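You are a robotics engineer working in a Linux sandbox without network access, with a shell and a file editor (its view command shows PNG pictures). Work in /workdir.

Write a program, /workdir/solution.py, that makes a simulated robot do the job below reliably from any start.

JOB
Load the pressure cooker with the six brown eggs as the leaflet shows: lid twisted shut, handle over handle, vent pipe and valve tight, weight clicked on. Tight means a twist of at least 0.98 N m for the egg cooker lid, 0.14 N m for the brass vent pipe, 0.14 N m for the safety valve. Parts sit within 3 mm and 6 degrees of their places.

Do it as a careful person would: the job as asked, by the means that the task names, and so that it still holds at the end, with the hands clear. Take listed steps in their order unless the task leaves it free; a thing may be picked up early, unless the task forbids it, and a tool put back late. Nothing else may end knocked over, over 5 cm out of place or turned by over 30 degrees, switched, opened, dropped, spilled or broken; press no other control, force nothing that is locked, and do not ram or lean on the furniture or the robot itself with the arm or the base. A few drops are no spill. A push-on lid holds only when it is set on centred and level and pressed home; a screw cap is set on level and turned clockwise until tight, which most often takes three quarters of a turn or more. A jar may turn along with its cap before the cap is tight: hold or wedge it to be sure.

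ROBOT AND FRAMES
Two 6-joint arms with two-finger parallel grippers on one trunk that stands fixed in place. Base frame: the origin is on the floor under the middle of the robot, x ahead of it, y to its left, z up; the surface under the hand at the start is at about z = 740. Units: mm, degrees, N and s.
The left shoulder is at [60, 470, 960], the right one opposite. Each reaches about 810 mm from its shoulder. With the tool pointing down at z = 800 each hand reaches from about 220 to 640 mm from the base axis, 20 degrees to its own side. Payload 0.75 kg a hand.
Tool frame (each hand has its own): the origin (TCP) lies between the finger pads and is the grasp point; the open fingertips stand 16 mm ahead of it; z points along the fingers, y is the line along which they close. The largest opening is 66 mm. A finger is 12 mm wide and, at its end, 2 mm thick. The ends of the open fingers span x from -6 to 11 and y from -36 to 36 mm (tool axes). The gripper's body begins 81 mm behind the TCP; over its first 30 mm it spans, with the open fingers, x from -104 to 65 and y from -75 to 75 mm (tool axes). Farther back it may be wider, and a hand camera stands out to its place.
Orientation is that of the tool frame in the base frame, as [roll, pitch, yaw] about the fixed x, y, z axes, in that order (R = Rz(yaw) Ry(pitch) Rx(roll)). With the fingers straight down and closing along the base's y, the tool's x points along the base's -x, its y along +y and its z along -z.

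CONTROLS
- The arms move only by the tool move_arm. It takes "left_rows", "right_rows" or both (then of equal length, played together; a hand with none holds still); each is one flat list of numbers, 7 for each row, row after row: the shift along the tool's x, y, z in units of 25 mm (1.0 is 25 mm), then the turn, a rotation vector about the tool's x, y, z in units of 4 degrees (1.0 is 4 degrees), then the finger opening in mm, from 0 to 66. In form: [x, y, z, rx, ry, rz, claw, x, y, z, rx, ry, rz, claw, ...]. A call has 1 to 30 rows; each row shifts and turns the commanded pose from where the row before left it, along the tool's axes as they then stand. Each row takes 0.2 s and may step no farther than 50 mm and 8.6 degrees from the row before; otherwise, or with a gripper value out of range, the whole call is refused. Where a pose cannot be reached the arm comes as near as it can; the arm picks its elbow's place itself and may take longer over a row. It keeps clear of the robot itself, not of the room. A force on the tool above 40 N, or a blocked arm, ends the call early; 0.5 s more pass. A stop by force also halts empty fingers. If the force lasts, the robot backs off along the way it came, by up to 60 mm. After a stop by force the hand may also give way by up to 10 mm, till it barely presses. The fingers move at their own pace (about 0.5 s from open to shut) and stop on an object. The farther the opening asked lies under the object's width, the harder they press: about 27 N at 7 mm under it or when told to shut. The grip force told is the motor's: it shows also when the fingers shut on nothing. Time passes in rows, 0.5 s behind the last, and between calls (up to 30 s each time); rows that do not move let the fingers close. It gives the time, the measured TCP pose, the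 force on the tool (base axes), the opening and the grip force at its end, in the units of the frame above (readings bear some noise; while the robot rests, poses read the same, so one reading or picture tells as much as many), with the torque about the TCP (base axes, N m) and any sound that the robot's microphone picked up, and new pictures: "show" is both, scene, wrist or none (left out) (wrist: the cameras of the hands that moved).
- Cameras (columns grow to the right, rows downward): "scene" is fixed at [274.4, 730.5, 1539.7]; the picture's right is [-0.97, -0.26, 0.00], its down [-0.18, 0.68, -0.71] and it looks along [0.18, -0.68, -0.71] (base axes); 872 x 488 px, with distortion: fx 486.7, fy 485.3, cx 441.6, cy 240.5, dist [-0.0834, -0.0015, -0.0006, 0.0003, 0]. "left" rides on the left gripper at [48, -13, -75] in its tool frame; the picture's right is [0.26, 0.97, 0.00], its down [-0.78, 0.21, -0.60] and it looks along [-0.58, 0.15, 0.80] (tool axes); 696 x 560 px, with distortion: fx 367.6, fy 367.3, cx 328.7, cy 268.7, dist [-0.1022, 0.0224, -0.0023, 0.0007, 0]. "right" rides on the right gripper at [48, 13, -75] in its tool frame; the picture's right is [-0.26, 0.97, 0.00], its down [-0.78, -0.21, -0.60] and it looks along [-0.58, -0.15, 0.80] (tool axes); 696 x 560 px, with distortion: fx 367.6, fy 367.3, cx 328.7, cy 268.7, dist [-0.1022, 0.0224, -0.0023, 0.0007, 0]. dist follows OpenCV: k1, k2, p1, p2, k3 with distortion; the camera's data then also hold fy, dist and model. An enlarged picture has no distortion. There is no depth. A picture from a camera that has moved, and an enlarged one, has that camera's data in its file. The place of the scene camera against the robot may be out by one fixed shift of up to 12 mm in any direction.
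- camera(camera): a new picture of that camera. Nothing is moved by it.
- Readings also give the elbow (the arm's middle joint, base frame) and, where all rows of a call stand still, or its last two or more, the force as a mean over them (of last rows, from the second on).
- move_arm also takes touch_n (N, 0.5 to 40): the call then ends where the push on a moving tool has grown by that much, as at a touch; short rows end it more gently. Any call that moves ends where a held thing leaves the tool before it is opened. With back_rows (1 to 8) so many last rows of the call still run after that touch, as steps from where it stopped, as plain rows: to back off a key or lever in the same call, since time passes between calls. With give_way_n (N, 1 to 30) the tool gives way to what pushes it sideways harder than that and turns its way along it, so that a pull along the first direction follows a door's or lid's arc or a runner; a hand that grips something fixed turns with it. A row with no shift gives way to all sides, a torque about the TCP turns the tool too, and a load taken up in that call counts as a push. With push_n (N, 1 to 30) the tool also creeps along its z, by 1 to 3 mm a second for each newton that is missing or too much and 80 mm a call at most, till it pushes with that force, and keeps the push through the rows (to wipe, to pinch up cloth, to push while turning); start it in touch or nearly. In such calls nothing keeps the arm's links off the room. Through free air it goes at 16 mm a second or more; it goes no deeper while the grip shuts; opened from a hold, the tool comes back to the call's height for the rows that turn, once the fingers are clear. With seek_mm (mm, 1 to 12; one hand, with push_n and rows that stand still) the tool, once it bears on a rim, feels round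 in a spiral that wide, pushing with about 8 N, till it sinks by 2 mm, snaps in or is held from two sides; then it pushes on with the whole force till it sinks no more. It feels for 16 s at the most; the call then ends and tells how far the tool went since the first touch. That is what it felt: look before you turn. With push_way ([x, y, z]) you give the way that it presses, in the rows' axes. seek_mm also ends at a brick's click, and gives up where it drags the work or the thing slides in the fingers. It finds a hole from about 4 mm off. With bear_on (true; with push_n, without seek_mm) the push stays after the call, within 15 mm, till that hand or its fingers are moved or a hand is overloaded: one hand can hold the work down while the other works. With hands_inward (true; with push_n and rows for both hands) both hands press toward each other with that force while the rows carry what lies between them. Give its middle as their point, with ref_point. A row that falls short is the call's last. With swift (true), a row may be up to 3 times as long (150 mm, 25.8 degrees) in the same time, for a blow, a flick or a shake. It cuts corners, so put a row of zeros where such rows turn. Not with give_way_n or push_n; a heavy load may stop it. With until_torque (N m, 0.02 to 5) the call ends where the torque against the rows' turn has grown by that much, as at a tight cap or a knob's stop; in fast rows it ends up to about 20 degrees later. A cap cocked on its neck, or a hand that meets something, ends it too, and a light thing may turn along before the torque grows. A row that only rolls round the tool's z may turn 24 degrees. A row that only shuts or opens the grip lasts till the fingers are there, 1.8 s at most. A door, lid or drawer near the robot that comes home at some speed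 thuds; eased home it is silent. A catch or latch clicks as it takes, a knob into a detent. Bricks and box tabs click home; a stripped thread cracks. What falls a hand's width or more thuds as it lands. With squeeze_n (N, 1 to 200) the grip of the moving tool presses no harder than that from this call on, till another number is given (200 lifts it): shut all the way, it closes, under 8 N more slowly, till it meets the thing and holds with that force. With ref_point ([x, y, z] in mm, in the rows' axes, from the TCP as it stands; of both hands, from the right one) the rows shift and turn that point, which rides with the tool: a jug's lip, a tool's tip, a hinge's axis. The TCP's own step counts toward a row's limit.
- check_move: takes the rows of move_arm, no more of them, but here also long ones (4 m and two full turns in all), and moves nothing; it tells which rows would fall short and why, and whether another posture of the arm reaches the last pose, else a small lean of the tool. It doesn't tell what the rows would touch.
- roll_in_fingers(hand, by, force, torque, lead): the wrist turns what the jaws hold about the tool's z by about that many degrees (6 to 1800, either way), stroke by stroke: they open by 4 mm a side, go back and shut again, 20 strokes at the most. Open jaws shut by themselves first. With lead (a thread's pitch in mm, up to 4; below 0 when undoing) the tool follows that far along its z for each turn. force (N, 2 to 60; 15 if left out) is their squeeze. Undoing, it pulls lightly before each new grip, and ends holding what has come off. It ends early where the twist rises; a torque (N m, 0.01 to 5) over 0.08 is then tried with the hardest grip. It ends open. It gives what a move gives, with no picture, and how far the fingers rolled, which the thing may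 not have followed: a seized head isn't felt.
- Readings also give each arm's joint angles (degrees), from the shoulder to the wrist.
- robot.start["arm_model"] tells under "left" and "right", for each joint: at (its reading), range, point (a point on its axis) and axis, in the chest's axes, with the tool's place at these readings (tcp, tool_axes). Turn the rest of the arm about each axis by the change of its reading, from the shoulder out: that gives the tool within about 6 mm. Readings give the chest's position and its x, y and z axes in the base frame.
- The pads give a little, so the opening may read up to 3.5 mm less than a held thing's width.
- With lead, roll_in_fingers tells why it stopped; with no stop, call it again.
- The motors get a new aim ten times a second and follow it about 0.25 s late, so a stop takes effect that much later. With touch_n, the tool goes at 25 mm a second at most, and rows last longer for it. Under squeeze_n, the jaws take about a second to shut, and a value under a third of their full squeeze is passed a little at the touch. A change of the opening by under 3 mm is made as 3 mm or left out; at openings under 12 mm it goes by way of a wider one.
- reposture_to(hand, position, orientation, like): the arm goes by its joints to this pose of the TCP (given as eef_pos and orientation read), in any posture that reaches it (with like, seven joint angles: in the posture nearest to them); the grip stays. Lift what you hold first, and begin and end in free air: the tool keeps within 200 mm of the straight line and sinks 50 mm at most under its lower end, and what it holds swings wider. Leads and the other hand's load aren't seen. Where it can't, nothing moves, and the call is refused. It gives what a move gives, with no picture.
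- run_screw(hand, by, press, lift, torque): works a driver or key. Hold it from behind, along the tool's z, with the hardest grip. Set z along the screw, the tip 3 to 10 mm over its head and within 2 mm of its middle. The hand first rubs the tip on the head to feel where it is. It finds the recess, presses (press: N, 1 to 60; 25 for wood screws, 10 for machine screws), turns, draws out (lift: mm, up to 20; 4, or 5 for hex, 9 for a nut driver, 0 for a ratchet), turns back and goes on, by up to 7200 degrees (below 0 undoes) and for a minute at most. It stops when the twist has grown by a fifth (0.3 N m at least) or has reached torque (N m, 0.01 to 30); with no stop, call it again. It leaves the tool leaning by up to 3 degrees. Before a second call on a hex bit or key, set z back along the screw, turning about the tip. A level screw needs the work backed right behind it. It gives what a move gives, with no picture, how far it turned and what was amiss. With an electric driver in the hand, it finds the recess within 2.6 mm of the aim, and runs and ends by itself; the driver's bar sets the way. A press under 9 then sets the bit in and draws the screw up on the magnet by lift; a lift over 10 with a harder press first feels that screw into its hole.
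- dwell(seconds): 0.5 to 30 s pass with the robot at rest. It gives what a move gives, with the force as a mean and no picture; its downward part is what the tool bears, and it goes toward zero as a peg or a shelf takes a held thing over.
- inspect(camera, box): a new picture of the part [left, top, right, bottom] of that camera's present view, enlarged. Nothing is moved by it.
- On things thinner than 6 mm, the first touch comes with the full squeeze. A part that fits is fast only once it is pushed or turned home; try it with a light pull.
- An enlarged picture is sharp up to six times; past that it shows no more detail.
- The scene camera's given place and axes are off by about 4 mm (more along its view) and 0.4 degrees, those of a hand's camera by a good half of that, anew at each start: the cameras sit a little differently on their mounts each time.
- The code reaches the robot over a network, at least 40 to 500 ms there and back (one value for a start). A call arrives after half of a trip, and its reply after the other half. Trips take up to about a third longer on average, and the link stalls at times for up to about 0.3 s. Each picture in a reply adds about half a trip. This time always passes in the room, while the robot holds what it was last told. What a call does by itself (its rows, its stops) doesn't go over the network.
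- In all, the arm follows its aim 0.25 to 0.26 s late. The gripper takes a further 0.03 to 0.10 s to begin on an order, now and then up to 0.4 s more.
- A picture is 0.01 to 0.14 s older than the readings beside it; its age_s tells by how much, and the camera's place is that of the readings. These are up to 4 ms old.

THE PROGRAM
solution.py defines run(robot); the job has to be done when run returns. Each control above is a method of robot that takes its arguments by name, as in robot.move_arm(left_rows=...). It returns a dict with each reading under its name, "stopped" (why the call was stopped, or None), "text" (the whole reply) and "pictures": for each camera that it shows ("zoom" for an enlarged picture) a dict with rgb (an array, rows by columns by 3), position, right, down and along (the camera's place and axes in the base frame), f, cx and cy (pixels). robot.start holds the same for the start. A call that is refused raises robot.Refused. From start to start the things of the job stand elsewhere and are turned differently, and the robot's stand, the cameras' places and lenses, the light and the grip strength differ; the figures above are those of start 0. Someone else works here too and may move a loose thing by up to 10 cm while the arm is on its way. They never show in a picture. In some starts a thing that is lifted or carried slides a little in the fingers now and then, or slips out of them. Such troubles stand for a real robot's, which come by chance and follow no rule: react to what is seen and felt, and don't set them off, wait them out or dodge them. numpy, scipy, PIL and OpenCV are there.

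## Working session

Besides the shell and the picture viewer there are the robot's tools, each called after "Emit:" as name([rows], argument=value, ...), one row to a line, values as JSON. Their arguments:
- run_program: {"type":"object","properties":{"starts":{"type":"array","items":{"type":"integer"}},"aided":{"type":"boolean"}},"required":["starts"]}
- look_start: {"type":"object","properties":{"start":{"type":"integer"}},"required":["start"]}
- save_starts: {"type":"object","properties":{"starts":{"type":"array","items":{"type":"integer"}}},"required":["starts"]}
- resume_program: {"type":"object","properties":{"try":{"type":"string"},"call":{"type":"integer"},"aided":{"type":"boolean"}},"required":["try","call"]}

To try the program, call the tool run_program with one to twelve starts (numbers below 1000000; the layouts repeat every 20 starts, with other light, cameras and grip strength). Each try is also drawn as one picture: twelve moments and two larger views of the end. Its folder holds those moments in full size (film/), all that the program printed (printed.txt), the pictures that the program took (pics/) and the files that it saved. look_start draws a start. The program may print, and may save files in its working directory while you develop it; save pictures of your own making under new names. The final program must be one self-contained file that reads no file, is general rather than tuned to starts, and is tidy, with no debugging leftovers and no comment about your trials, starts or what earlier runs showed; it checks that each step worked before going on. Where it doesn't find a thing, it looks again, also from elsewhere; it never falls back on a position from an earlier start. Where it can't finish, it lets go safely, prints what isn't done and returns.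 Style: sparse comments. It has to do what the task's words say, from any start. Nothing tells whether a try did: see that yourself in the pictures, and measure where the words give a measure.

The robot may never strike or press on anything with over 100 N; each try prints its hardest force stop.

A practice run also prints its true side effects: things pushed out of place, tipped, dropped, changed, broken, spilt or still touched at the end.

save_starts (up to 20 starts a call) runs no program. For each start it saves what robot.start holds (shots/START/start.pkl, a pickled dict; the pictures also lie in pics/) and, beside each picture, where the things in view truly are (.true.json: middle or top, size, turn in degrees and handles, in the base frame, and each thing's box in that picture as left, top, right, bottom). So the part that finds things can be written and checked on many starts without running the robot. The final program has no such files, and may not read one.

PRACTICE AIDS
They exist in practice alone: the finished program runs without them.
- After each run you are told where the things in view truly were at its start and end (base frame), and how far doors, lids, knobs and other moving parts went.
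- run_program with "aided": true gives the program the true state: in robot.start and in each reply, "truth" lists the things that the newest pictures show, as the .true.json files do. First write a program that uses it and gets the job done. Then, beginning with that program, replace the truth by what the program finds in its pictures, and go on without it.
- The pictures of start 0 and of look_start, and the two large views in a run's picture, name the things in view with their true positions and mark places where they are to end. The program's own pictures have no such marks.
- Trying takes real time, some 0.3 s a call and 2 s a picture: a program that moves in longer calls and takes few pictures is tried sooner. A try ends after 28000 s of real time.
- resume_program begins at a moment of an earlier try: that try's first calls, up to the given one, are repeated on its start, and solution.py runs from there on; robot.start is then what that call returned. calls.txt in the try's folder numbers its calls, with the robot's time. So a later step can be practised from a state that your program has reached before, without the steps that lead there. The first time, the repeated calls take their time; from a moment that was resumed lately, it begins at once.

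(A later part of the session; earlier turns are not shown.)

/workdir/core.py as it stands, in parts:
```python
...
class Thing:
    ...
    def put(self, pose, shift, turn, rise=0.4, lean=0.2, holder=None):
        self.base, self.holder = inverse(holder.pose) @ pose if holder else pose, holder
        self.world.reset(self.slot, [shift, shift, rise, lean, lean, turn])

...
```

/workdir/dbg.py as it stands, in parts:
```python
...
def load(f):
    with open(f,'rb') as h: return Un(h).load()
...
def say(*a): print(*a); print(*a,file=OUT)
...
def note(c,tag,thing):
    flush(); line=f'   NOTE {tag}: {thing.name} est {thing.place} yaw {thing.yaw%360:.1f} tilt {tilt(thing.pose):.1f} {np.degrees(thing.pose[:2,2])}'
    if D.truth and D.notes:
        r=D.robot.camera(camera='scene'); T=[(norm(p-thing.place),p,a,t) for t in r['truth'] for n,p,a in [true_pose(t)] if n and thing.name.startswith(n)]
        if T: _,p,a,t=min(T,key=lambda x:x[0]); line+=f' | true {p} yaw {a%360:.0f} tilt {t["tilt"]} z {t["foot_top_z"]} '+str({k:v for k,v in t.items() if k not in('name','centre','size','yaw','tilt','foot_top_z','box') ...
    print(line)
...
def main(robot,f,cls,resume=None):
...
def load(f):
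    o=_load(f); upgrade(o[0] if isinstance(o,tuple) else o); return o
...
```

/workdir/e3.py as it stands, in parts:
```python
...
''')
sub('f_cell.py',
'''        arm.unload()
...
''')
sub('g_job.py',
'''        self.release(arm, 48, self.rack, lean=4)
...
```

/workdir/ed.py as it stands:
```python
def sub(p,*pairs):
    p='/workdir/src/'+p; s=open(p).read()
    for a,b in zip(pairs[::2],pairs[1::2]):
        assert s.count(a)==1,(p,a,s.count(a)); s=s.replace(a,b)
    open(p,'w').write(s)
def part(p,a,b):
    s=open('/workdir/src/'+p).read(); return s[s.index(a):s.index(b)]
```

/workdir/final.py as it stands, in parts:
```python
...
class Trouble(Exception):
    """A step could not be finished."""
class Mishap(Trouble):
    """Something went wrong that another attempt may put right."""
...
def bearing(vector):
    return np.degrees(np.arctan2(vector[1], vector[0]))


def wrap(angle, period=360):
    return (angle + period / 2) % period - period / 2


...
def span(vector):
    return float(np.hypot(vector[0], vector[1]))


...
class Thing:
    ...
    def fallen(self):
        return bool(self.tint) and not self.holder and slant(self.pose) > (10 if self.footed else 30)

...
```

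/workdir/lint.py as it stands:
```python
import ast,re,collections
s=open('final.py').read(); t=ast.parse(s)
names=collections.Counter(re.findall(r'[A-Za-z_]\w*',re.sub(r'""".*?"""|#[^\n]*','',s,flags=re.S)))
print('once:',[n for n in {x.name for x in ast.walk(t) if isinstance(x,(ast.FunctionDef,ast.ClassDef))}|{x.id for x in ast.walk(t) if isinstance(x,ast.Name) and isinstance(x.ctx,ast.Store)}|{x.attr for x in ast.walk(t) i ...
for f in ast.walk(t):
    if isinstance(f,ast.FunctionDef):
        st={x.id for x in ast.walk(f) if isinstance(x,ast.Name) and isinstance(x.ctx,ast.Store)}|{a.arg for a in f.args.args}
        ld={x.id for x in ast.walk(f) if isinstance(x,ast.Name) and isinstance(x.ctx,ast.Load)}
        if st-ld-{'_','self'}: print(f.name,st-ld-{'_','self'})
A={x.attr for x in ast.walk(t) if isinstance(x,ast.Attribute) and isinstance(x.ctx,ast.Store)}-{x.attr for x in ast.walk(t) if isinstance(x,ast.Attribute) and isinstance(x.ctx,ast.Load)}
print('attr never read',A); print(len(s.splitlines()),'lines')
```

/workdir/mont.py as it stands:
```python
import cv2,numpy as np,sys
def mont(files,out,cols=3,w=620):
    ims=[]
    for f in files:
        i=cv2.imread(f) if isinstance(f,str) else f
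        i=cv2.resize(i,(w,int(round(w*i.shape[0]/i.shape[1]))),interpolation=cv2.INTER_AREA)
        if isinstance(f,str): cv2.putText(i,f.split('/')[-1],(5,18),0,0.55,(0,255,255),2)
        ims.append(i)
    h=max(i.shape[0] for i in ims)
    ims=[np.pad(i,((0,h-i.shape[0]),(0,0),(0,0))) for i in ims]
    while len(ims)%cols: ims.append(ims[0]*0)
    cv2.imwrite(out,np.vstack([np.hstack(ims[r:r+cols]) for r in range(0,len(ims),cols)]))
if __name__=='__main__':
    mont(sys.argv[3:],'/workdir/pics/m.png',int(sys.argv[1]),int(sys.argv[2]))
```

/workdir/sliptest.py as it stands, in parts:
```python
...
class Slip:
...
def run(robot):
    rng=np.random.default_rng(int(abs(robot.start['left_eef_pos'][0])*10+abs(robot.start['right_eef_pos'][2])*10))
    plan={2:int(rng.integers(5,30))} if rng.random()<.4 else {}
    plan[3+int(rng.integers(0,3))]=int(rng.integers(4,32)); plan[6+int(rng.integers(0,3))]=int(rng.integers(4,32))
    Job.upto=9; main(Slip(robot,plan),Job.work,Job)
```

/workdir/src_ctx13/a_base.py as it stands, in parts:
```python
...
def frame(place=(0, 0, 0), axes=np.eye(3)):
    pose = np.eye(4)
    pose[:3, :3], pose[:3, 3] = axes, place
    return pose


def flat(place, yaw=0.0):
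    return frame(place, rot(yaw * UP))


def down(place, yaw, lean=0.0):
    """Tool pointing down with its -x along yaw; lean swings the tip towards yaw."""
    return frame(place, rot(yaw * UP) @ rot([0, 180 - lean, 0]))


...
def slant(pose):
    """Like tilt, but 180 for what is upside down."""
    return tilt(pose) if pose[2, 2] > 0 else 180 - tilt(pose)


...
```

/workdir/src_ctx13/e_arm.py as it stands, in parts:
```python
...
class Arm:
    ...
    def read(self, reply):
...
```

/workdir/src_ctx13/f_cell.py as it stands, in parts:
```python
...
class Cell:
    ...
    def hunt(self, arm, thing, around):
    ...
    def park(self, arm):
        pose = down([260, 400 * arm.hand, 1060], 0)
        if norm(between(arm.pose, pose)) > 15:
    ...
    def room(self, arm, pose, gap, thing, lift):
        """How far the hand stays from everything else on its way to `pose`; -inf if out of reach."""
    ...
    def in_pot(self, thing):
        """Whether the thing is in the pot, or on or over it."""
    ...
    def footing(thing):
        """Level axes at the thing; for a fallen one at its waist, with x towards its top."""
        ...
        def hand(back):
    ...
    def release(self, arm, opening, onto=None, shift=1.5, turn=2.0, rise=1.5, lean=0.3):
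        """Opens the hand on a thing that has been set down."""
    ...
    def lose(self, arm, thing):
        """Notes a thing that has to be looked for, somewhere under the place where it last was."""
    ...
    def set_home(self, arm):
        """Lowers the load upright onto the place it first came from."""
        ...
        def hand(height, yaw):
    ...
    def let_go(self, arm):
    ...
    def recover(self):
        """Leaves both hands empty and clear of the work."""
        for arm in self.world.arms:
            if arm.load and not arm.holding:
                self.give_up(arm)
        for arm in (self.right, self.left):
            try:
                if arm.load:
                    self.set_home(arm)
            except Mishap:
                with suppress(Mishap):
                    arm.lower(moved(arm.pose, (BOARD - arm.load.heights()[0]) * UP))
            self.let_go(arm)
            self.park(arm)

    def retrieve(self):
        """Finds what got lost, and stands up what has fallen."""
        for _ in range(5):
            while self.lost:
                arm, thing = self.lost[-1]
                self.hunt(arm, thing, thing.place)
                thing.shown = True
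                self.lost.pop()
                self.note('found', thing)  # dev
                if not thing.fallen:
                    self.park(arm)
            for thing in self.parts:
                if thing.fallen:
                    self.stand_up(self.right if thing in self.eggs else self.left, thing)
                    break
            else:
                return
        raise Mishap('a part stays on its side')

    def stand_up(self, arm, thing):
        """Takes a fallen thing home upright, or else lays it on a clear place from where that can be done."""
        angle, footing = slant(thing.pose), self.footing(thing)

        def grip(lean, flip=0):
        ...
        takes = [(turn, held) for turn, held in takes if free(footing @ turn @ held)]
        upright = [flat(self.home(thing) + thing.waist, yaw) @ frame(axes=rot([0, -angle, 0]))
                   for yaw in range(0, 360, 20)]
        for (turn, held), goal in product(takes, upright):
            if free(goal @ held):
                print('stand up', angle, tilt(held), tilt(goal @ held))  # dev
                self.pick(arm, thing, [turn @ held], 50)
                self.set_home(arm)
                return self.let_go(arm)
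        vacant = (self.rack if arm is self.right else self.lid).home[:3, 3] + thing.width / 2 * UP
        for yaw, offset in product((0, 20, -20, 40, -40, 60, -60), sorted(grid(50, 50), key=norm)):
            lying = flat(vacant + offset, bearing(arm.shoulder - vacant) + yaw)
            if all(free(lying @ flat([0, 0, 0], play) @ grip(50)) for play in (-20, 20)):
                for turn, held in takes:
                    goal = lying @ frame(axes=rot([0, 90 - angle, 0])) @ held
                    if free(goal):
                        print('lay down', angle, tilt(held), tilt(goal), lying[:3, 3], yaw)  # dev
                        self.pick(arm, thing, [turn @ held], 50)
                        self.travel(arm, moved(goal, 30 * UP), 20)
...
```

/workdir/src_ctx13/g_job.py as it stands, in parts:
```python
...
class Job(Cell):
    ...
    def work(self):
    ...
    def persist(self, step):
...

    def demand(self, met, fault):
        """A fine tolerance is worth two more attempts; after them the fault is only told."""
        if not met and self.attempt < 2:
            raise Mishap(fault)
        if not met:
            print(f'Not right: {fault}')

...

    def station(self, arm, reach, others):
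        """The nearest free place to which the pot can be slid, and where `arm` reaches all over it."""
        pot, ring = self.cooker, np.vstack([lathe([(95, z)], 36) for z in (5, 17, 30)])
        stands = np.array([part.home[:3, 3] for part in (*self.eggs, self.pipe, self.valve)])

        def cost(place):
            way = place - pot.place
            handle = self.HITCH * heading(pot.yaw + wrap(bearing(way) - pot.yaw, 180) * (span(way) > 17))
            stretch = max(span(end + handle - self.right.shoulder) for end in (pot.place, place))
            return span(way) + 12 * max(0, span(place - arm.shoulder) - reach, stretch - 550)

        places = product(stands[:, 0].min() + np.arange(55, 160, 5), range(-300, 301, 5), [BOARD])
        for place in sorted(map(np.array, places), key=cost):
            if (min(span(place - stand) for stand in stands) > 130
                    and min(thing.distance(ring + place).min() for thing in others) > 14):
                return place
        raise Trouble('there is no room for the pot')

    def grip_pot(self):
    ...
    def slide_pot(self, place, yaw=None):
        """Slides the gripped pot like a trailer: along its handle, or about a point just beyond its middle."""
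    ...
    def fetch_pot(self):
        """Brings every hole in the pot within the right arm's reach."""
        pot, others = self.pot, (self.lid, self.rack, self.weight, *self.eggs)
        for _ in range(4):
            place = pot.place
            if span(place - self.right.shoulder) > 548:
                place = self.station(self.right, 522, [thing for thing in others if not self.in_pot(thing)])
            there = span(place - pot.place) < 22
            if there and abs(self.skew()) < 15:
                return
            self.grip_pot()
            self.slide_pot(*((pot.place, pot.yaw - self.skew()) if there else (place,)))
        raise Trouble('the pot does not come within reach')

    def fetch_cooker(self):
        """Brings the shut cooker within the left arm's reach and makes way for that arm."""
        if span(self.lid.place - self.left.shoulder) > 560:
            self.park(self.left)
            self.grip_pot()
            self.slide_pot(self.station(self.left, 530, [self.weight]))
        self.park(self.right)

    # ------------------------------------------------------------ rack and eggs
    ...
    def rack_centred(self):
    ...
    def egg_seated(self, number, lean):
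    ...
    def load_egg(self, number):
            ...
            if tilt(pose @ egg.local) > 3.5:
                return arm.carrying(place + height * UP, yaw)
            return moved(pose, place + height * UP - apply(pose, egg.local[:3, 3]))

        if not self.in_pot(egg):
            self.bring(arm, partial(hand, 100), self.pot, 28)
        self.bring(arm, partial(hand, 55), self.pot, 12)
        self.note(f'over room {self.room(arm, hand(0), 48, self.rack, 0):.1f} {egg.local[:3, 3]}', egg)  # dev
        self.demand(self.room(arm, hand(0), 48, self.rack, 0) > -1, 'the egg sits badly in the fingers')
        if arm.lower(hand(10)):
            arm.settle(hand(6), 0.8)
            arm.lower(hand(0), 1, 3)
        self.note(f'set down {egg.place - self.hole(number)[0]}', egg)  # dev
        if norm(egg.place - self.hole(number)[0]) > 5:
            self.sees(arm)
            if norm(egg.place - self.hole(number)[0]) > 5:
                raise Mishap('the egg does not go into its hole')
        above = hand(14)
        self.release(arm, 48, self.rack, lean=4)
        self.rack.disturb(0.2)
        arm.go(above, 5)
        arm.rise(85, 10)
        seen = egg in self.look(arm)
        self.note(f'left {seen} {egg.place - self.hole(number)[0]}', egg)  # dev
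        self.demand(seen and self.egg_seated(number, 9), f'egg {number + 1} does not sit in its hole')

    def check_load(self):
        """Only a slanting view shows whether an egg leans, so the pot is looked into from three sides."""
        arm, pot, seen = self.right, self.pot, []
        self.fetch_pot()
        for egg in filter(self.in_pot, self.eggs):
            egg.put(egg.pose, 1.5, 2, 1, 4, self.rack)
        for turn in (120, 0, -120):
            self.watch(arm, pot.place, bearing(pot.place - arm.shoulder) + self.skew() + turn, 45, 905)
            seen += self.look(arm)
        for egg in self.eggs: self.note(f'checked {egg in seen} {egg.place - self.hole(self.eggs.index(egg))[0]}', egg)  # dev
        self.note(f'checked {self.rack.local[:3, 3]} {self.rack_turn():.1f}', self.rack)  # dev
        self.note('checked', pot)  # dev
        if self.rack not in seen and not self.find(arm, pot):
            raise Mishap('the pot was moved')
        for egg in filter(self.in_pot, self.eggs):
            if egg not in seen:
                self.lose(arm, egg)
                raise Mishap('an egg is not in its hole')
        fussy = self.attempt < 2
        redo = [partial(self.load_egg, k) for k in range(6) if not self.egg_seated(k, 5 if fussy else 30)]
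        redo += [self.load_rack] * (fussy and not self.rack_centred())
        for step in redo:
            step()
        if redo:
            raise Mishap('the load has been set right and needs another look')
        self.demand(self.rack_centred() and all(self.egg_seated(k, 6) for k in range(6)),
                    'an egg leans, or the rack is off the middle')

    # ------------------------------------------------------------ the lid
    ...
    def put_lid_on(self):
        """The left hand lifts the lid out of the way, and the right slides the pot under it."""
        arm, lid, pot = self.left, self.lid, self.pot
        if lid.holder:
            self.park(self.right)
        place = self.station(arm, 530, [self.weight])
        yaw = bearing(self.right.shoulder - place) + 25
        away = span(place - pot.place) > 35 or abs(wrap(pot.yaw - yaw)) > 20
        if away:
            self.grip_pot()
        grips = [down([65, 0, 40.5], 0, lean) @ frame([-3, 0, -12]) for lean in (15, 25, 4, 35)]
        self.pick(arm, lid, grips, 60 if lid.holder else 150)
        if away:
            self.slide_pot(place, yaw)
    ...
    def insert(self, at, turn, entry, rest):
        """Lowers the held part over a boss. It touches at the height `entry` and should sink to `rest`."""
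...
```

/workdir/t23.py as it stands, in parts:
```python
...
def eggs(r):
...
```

View /workdir/pics/m.png

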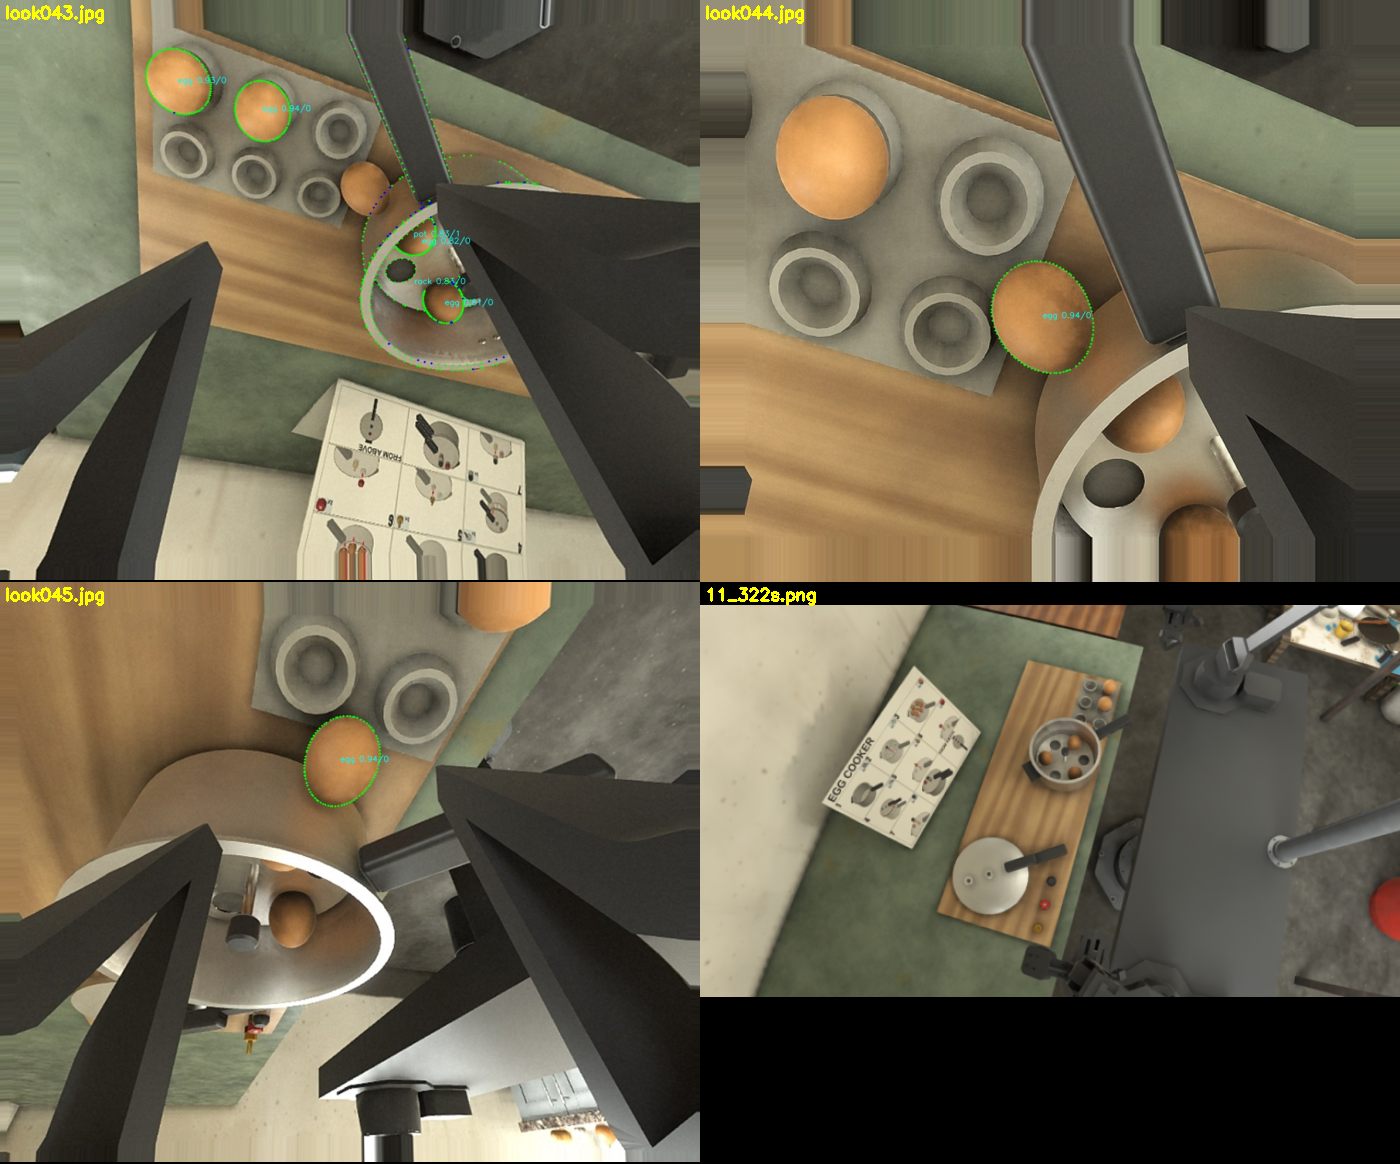

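```bash
cd /workdir; cat > e4.py <<'E'
from ed import *
sub('f_cell.py', '''    def retrieve(self):
        """Finds what got lost, and stands up what has fallen."""
        for _ in range(5):
            while self.lost:
                arm, thing = self.lost[-1]
                self.hunt(arm, thing, thing.place)
                thing.shown = True
                self.lost.pop()
                self.note('found', thing)  # dev
                if not thing.fallen:
                    self.park(arm)
            for thing in self.parts:
                if thing.fallen:
                    self.stand_up(self.right if thing in self.eggs else self.left, thing)
                    break
            else:
                return
        raise Mishap('a part stays on its side')

    def stand_up(self, arm, thing):
        """Takes a fallen thing home upright, or else lays it on a clear place from where that can be done."""
''', '''    def find_lost(self):
        while self.lost:
            arm, thing = self.lost[-1]
            self.hunt(arm, thing, thing.place)
            thing.shown = True
            self.lost.pop()
            self.note('found', thing)  # dev
            if not thing.fallen:
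                self.park(arm)

    def stand_up(self, arm, thing):
        """Takes a fallen thing home upright, or to a clear place to do that from. False if there is no grip."""
''', '''                self.set_home(arm)
                return self.let_go(arm)
''', '''                self.set_home(arm)
                self.let_go(arm)
                return True
''', '''                        return self.let_go(arm)
        raise Trouble(f'the fallen {thing.name} cannot be taken')
''', '''                        self.let_go(arm)
                        return True
        return False
''')
sub('g_job.py', '''    def demand(self, met, fault):''', '''    def retrieve(self):
        """Finds what got lost, and stands up what has fallen."""
        for _ in range(5):
            self.find_lost()
            thing = next((part for part in self.parts if part.fallen), None)
            if not thing:
                return
            arm = self.right if thing in self.eggs else self.left
            if not self.stand_up(arm, thing):
                self.clear_of(thing)
                self.lose(arm, thing)
        raise Mishap('a part stays on its side')

    def demand(self, met, fault):''',
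'''    def station(self, arm, reach, others):
        """The nearest free place to which the pot can be slid, and where `arm` reaches all over it."""
''', '''    def station(self, point, least=0.0, most=np.inf, lifted=None):
        """The nearest free place to which the pot can be slid, between `least` and `most` from `point`."""
''', '''for part in (*self.eggs, self.pipe, self.valve)])
''', '''for part in (*self.eggs, self.pipe, self.valve)])
        others = [part for part in self.parts if part is not lifted and not self.in_pot(part)]
''', '''            return span(way) + 12 * max(0, span(place - arm.shoulder) - reach, stretch - 550)
''', '''            return span(way) + 12 * max(0, least - span(place - point), span(place - point) - most, stretch - 550)
''', '''        pot, others = self.pot, (self.lid, self.rack, self.weight, *self.eggs)
        for _ in range(4):
            place = pot.place
            if span(place - self.right.shoulder) > 548:
                place = self.station(self.right, 522, [thing for thing in others if not self.in_pot(thing)])
''', '''        pot, shoulder = self.pot, self.right.shoulder
        for _ in range(4):
            place = self.station(shoulder, most=522) if span(pot.place - shoulder) > 548 else pot.place
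''', '''            self.slide_pot(self.station(self.left, 530, [self.weight]))
        self.park(self.right)
''', '''            self.slide_pot(self.station(self.left.shoulder, most=530))
        self.park(self.right)

    def clear_of(self, thing):
        """Slides the pot away from a fallen part that lies too close to it to be taken."""
        if self.in_pot(thing) or span(thing.place - self.pot.place) > 230:
            raise Trouble(f'the fallen {thing.name} cannot be taken')
        self.park(self.left)
        self.grip_pot()
        self.slide_pot(self.station(thing.place, least=270))
        self.park(self.right)
''', '''self.station(arm, 530, [self.weight])''', '''self.station(arm.shoulder, most=530, lifted=lid)''',
'''        self.demand(self.room(arm, hand(0), 48, self.rack, 0) > -1, 'the egg sits badly in the fingers')
''', '''        if self.room(arm, hand(0), 48, self.rack, 0) < 0.5 - 0.75 * self.attempt:
            raise Mishap('the egg sits badly in the fingers')
''', '''        above = hand(14)
        self.release(arm, 48, self.rack, lean=4)
''', '''        above = hand(14)
        crowded = any(other is not egg and span(other.place - egg.place) < 75 for other in self.eggs)
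        self.release(arm, 48 if crowded else 52, self.rack, lean=4)
''', '''        fussy = self.attempt < 2
        redo = [partial(self.load_egg, k) for k in range(6) if not self.egg_seated(k, 5 if fussy else 30)]
        redo += [self.load_rack] * (fussy and not self.rack_centred())
        for step in redo:
            step()
        if redo:
            raise Mishap('the load has been set right and needs another look')
        self.demand(self.rack_centred() and all(self.egg_seated(k, 6) for k in range(6)),
                    'an egg leans, or the rack is off the middle')
''', '''        lean = 5 + self.attempt / 4 if self.attempt < 5 else 30
        redo = [partial(self.load_egg, k) for k in range(6) if not self.egg_seated(k, lean)]
        redo += [self.load_rack] * (self.attempt < 3 and not self.rack_centred())
        for step in redo:
            self.persist(step)
        if redo:
            raise Mishap('the load has been set right and needs another look')
        self.demand(self.rack_centred() and all(self.egg_seated(k, 6) for k in range(6)),
                    'an egg leans, or the rack is off the middle')
''')
E
python3 e4.py; python3 build.py; python3 lint.py; awk 'length>120' final.py; grep -n "look 45\|look 44\|look 43" runs/059_start72/log.txt; tail -4 runs/059_start72/calls.txt; sed -n 240,256p runs/059_start72/calls.txt | tr '\n' ';'
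```

```text
once: ['run']
edges {'eye'}
attr never read set()
1936 lines
295:  look 43 [251] right at [ 355.  -280.4 1007. ]
298:  look 44 [252] zoom {'camera': 'right', 'box': [206, 28, 527, 287]}
301:  look 45 [254] right at [ 432.  -265.6  899.5]
259 315.0 s move_arm
260 319.8 s move_arm
261 320.6 s move_arm
262 321.8 s move_arm
240 286.8 s move_arm;241 287.9 s move_arm;242 287.9 s camera;243 291.8 s move_arm;244 293.2 s move_arm;245 295.4 s move_arm;246 296.3 s move_arm;247 298.3 s move_arm;248 299.1 s move_arm;249 300.3 s move_arm;250 302.1 s move_arm;251 302.2 s camera;252 303.0 s inspect;253 308.6 s move_arm;254 308.7 s camera;255 309.2 s camera;256 310.5 s move_arm;
```

```bash
cd /workdir; cat > solution.py <<'E'
import sys; sys.path.insert(0,'/workdir')
from dbg import *
def f(c):
    c.upto=9; c.attempt=1
    for _ in range(3):
        try: c.retrieve(); break
        except Mishap as m: say('mishap',m); c.recover()
    c.work()
def run(robot): main(robot,f,Job,'/workdir/runs/059_start72/look045.pkl')
E
```

```text
(no output)
```

Emit:
resume_program(try="059_start72", call=254, aided=true)

```text
start 72: the program ran to its end; ended at 359 s after 34 calls; force stops 0; side effects: none; picture: runs/062_start72/film.png
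truly, at the start (base frame, mm): egg rack middle [570.0, -275.0, 797.0], turned -90.0 degrees; brown egg middle [433.0, -270.0, 785.0], turned -90.0 degrees; brown egg middle [433.0, -335.0, 785.0], turned -90.0 degrees; brown egg middle [433.0, -400.0, 785.0], turned -90.0 degrees; brown egg middle [371.0, -270.0, 785.0], turned -90.0 degrees; brown egg middle [371.0, -335.0, 785.0], turned -90.0 degrees; brown egg middle [371.0, -400.0, 785.0], turned -90.0 degrees; egg cooker lid middle [502.0, 237.0, 779.0], turned -55.0 degrees; brass vent pipe middle [380.0, 370.0, 777.0], turned -90.0 degrees; safety valve middle [380.0, 305.0, 768.0], turned -90.0 degrees; whistle weight middle [380.0, 240.0, 770.0], turned -90.0 degrees; egg cooker pot middle [508.0, -51.0, 802.0], turned -50.0 degrees; cooker parts board middle [500.0, -20.0, 754.0], turned -90.0 degrees
truly, at the end (base frame, mm): egg rack middle [508.0, 17.0, 801.0], turned -82.0 degrees; brown egg middle [515.0, -40.0, 791.0], turned 62.0 degrees; brown egg middle [554.0, 53.0, 791.0], turned -22.0 degrees; brown egg middle [454.0, 39.0, 791.0], turned -60.0 degrees; brown egg middle [430.0, -217.0, 774.0], turned -101.0 degrees; brown egg middle [371.0, -335.0, 785.0], turned -90.0 degrees; brown egg middle [371.0, -400.0, 785.0], turned -90.0 degrees; egg cooker lid middle [502.0, 237.0, 779.0], turned -55.0 degrees; brass vent pipe middle [380.0, 370.0, 777.0], turned -90.0 degrees; safety valve middle [380.0, 305.0, 768.0], turned -90.0 degrees; whistle weight middle [380.0, 240.0, 770.0], turned -90.0 degrees; egg cooker pot middle [490.0, -28.0, 802.0], turned -22.0 degrees; cooker parts board middle [500.0, -20.0, 754.0], turned -90.0 degrees
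[5] twins [0.46, 0.56, -0.15, 0.91] [[0.59, 0.73, -0.35], [-0.59, -0.73, 0.35], [-0.25, -0.56, -0.79], [0.25, 0.56, 0.79]]
[33] twins [0.6, -0.38, 0.65, 0.93] [[0.69, -0.35, 0.63], [-0.69, 0.35, -0.63], [-0.97, 0.22, 0.12], [0.97, -0.22, -0.12]]
Traceback (most recent call last):
  File "/workdir/dbg.py", line 128, in main
    try: f(begin(robot,cls,resume))
         ~^^^^^^^^^^^^^^^^^^^^^^^^^
  File "solution.py", line 6, in f
    try: c.retrieve(); break
         ~~~~~~~~~~^^
  File "/workdir/core.py", line 1485, in retrieve
    self.clear_of(thing)
    ~~~~~~~~~~~~~^^^^^^^
  File "/workdir/core.py", line 1588, in clear_of
    raise Trouble(f'the fallen {thing.name} cannot be taken')
core.Trouble: the fallen egg cannot be taken

calls 34 looks 54 cpu 9 wall 70
```

```bash
cd /workdir; cat > t41.py <<'E'
from dbg import *
import glob
f=sorted(glob.glob('runs/062_start72/look*.pkl'))[-1]
c=load(f)[0]; egg=c.eggs[3]; arm=c.right
egg.put(frame([430,-217,774],Rotation.align_vectors([[.97,-.22,-.12]],[[0,0,1]])[0].as_matrix()),1,1)
print(egg.place,slant(egg.pose),c.pot.place,c.pot.yaw)
F=c.footing(egg)
for flip in (0,180):
  print(flip,[(lean,round(float(c.room(arm,F@down([0,0,0],180,lean)@flat([0,0,.17*42-17.5],flip)@frame([-3,0,0]),58,egg,60)),1)) for lean in range(-45,56,10)])
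E
python3 t41.py; python3 mont.py 2 700 $(ls runs/062_start72/*.jpg | tail -3 | head -1) $(ls runs/062_start72/*.jpg | tail -1)
```

```text
[ 430. -217.  774.] 96.87932595041512 [506.7  19.3 752. ] -111.42996629786269
0 [(-45, -inf), (-35, -7.4), (-25, -6.1), (-15, -7.5), (-5, -7.8), (5, -7.2), (15, -7.8), (25, -7.4), (35, -6.4), (45, -inf), (55, -inf)]
180 [(-45, -inf), (-35, -7.4), (-25, -8.0), (-15, -7.4), (-5, -7.6), (5, -7.1), (15, -7.7), (25, -6.8), (35, -6.3), (45, -inf), (55, -inf)]
```

View /workdir/pics/m.png

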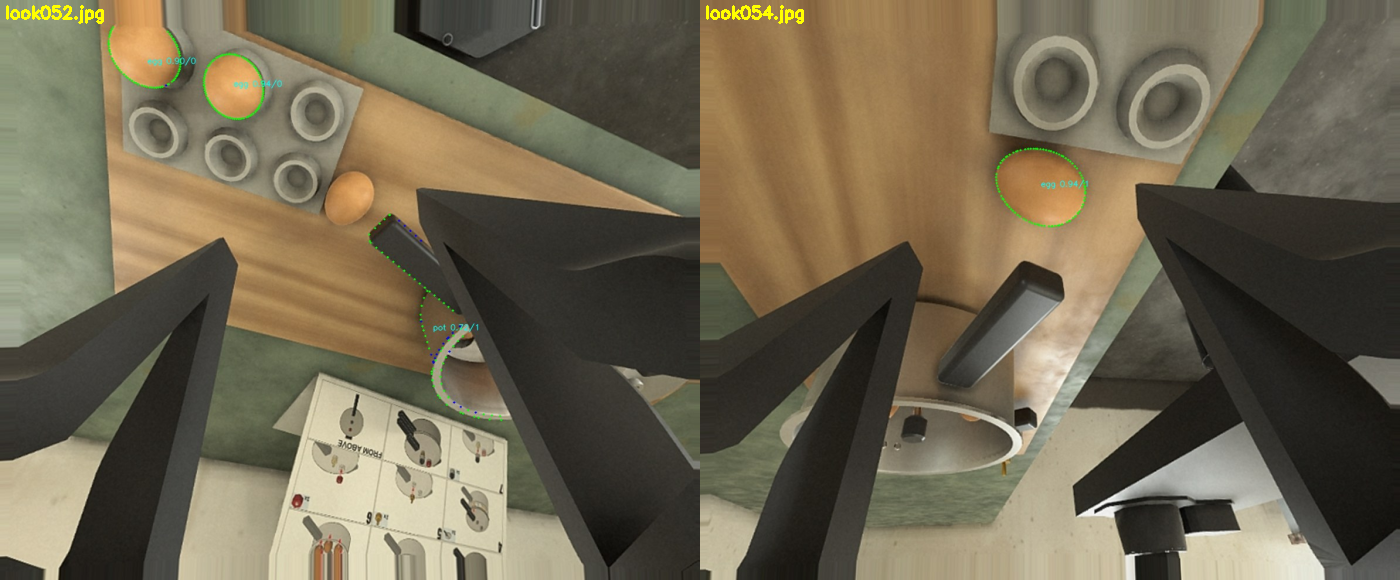

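```bash
cd /workdir; python3 - <<'E'
from ed import *
sub('g_job.py','''        """Slides the pot away from a fallen part that lies too close to it to be taken."""
        if self.in_pot(thing) or span(thing.place - self.pot.place) > 230:
            raise Trouble(f'the fallen {thing.name} cannot be taken')
        self.park(self.left)
        self.grip_pot()
        self.slide_pot(self.station(thing.place, least=270))
''','''        """Slides the pot, handle and all, away from a fallen part that lies too close to be taken."""
        if self.in_pot(thing) or span(thing.place - self.pot.place) > 280:
            raise Trouble(f'the fallen {thing.name} cannot be taken')
        place = self.station(thing.place, least=250)
        towards = bearing(thing.place - place)
        aside = wrap(bearing(self.right.shoulder - place) - towards)
        self.park(self.left)
        self.grip_pot()
        self.slide_pot(place, towards + np.copysign(max(abs(aside), 35), aside))
''')
E
python3 build.py; python3 lint.py; awk 'length>120' final.py
```

```text
once: ['run']
edges {'eye'}
attr never read set()
1939 lines
```

Emit:
resume_program(try="059_start72", call=254, aided=true)

```text
start 72: the program ran to its end; ended at 628 s after 250 calls; force stops 0; side effects: none; picture: runs/063_start72/film.png
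truly, at the start (base frame, mm): egg rack middle [570.0, -275.0, 797.0], turned -90.0 degrees; brown egg middle [433.0, -270.0, 785.0], turned -90.0 degrees; brown egg middle [433.0, -335.0, 785.0], turned -90.0 degrees; brown egg middle [433.0, -400.0, 785.0], turned -90.0 degrees; brown egg middle [371.0, -270.0, 785.0], turned -90.0 degrees; brown egg middle [371.0, -335.0, 785.0], turned -90.0 degrees; brown egg middle [371.0, -400.0, 785.0], turned -90.0 degrees; egg cooker lid middle [502.0, 237.0, 779.0], turned -55.0 degrees; brass vent pipe middle [380.0, 370.0, 777.0], turned -90.0 degrees; safety valve middle [380.0, 305.0, 768.0], turned -90.0 degrees; whistle weight middle [380.0, 240.0, 770.0], turned -90.0 degrees; egg cooker pot middle [508.0, -51.0, 802.0], turned -50.0 degrees; cooker parts board middle [500.0, -20.0, 754.0], turned -90.0 degrees
truly, at the end (base frame, mm): egg rack middle [431.0, -104.0, 801.0], turned -95.0 degrees; brown egg middle [426.0, -162.0, 791.0], turned 49.0 degrees; brown egg middle [484.0, -79.0, 791.0], turned -34.0 degrees; brown egg middle [384.0, -71.0, 791.0], turned -73.0 degrees; brown egg middle [479.0, -137.0, 791.0], turned 20.0 degrees; brown egg middle [436.0, -46.0, 791.0], turned -79.0 degrees; brown egg middle [379.0, -128.0, 791.0], turned -56.0 degrees; egg cooker lid middle [502.0, 237.0, 779.0], turned -55.0 degrees; brass vent pipe middle [380.0, 370.0, 777.0], turned -90.0 degrees; safety valve middle [380.0, 305.0, 768.0], turned -90.0 degrees; whistle weight middle [380.0, 240.0, 770.0], turned -90.0 degrees; egg cooker pot middle [404.0, -144.0, 802.0], turned -34.0 degrees
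[5] twins [0.48, 0.51, -0.2, 0.87] [[0.59, 0.74, -0.32], [-0.59, -0.74, 0.32], [-0.26, -0.57, -0.78], [0.26, 0.57, 0.78]]
[36] twins [0.94, 0.77, -0.35, 0.67] [[0.97, -0.23, -0.02], [-0.97, 0.23, 0.02], [-0.77, 0.35, -0.53], [0.77, -0.35, 0.53]]
[37] stand up 91.01902721202711 34.999999999999986 56.01902721202714
[80] twins [0.43, -0.53, 0.87, -0.13] [[-0.55, -0.22, 0.8], [0.55, 0.22, -0.8], [0.0, -0.0, 1.0], [-0.0, 0.0, -1.0]]
step 9 done at t=615/615 attempt 0
calls 250 looks 86 cpu 25 wall 344
```

```bash
cd /workdir; python3 - <<'E'
s=open('sliptest.py').read()
s=s[:s.index("    plan={2:")]+"""    plan={9+int(rng.integers(0,3)):int(rng.integers(6,42))}
    if rng.random()<.5: plan[1]=int(rng.integers(6,40))
    main(Slip(robot,plan),Job.work,Job)
"""
open('sliptest2.py','w').write(s)
E
cp sliptest2.py solution.py
```

```text
(no output)
```

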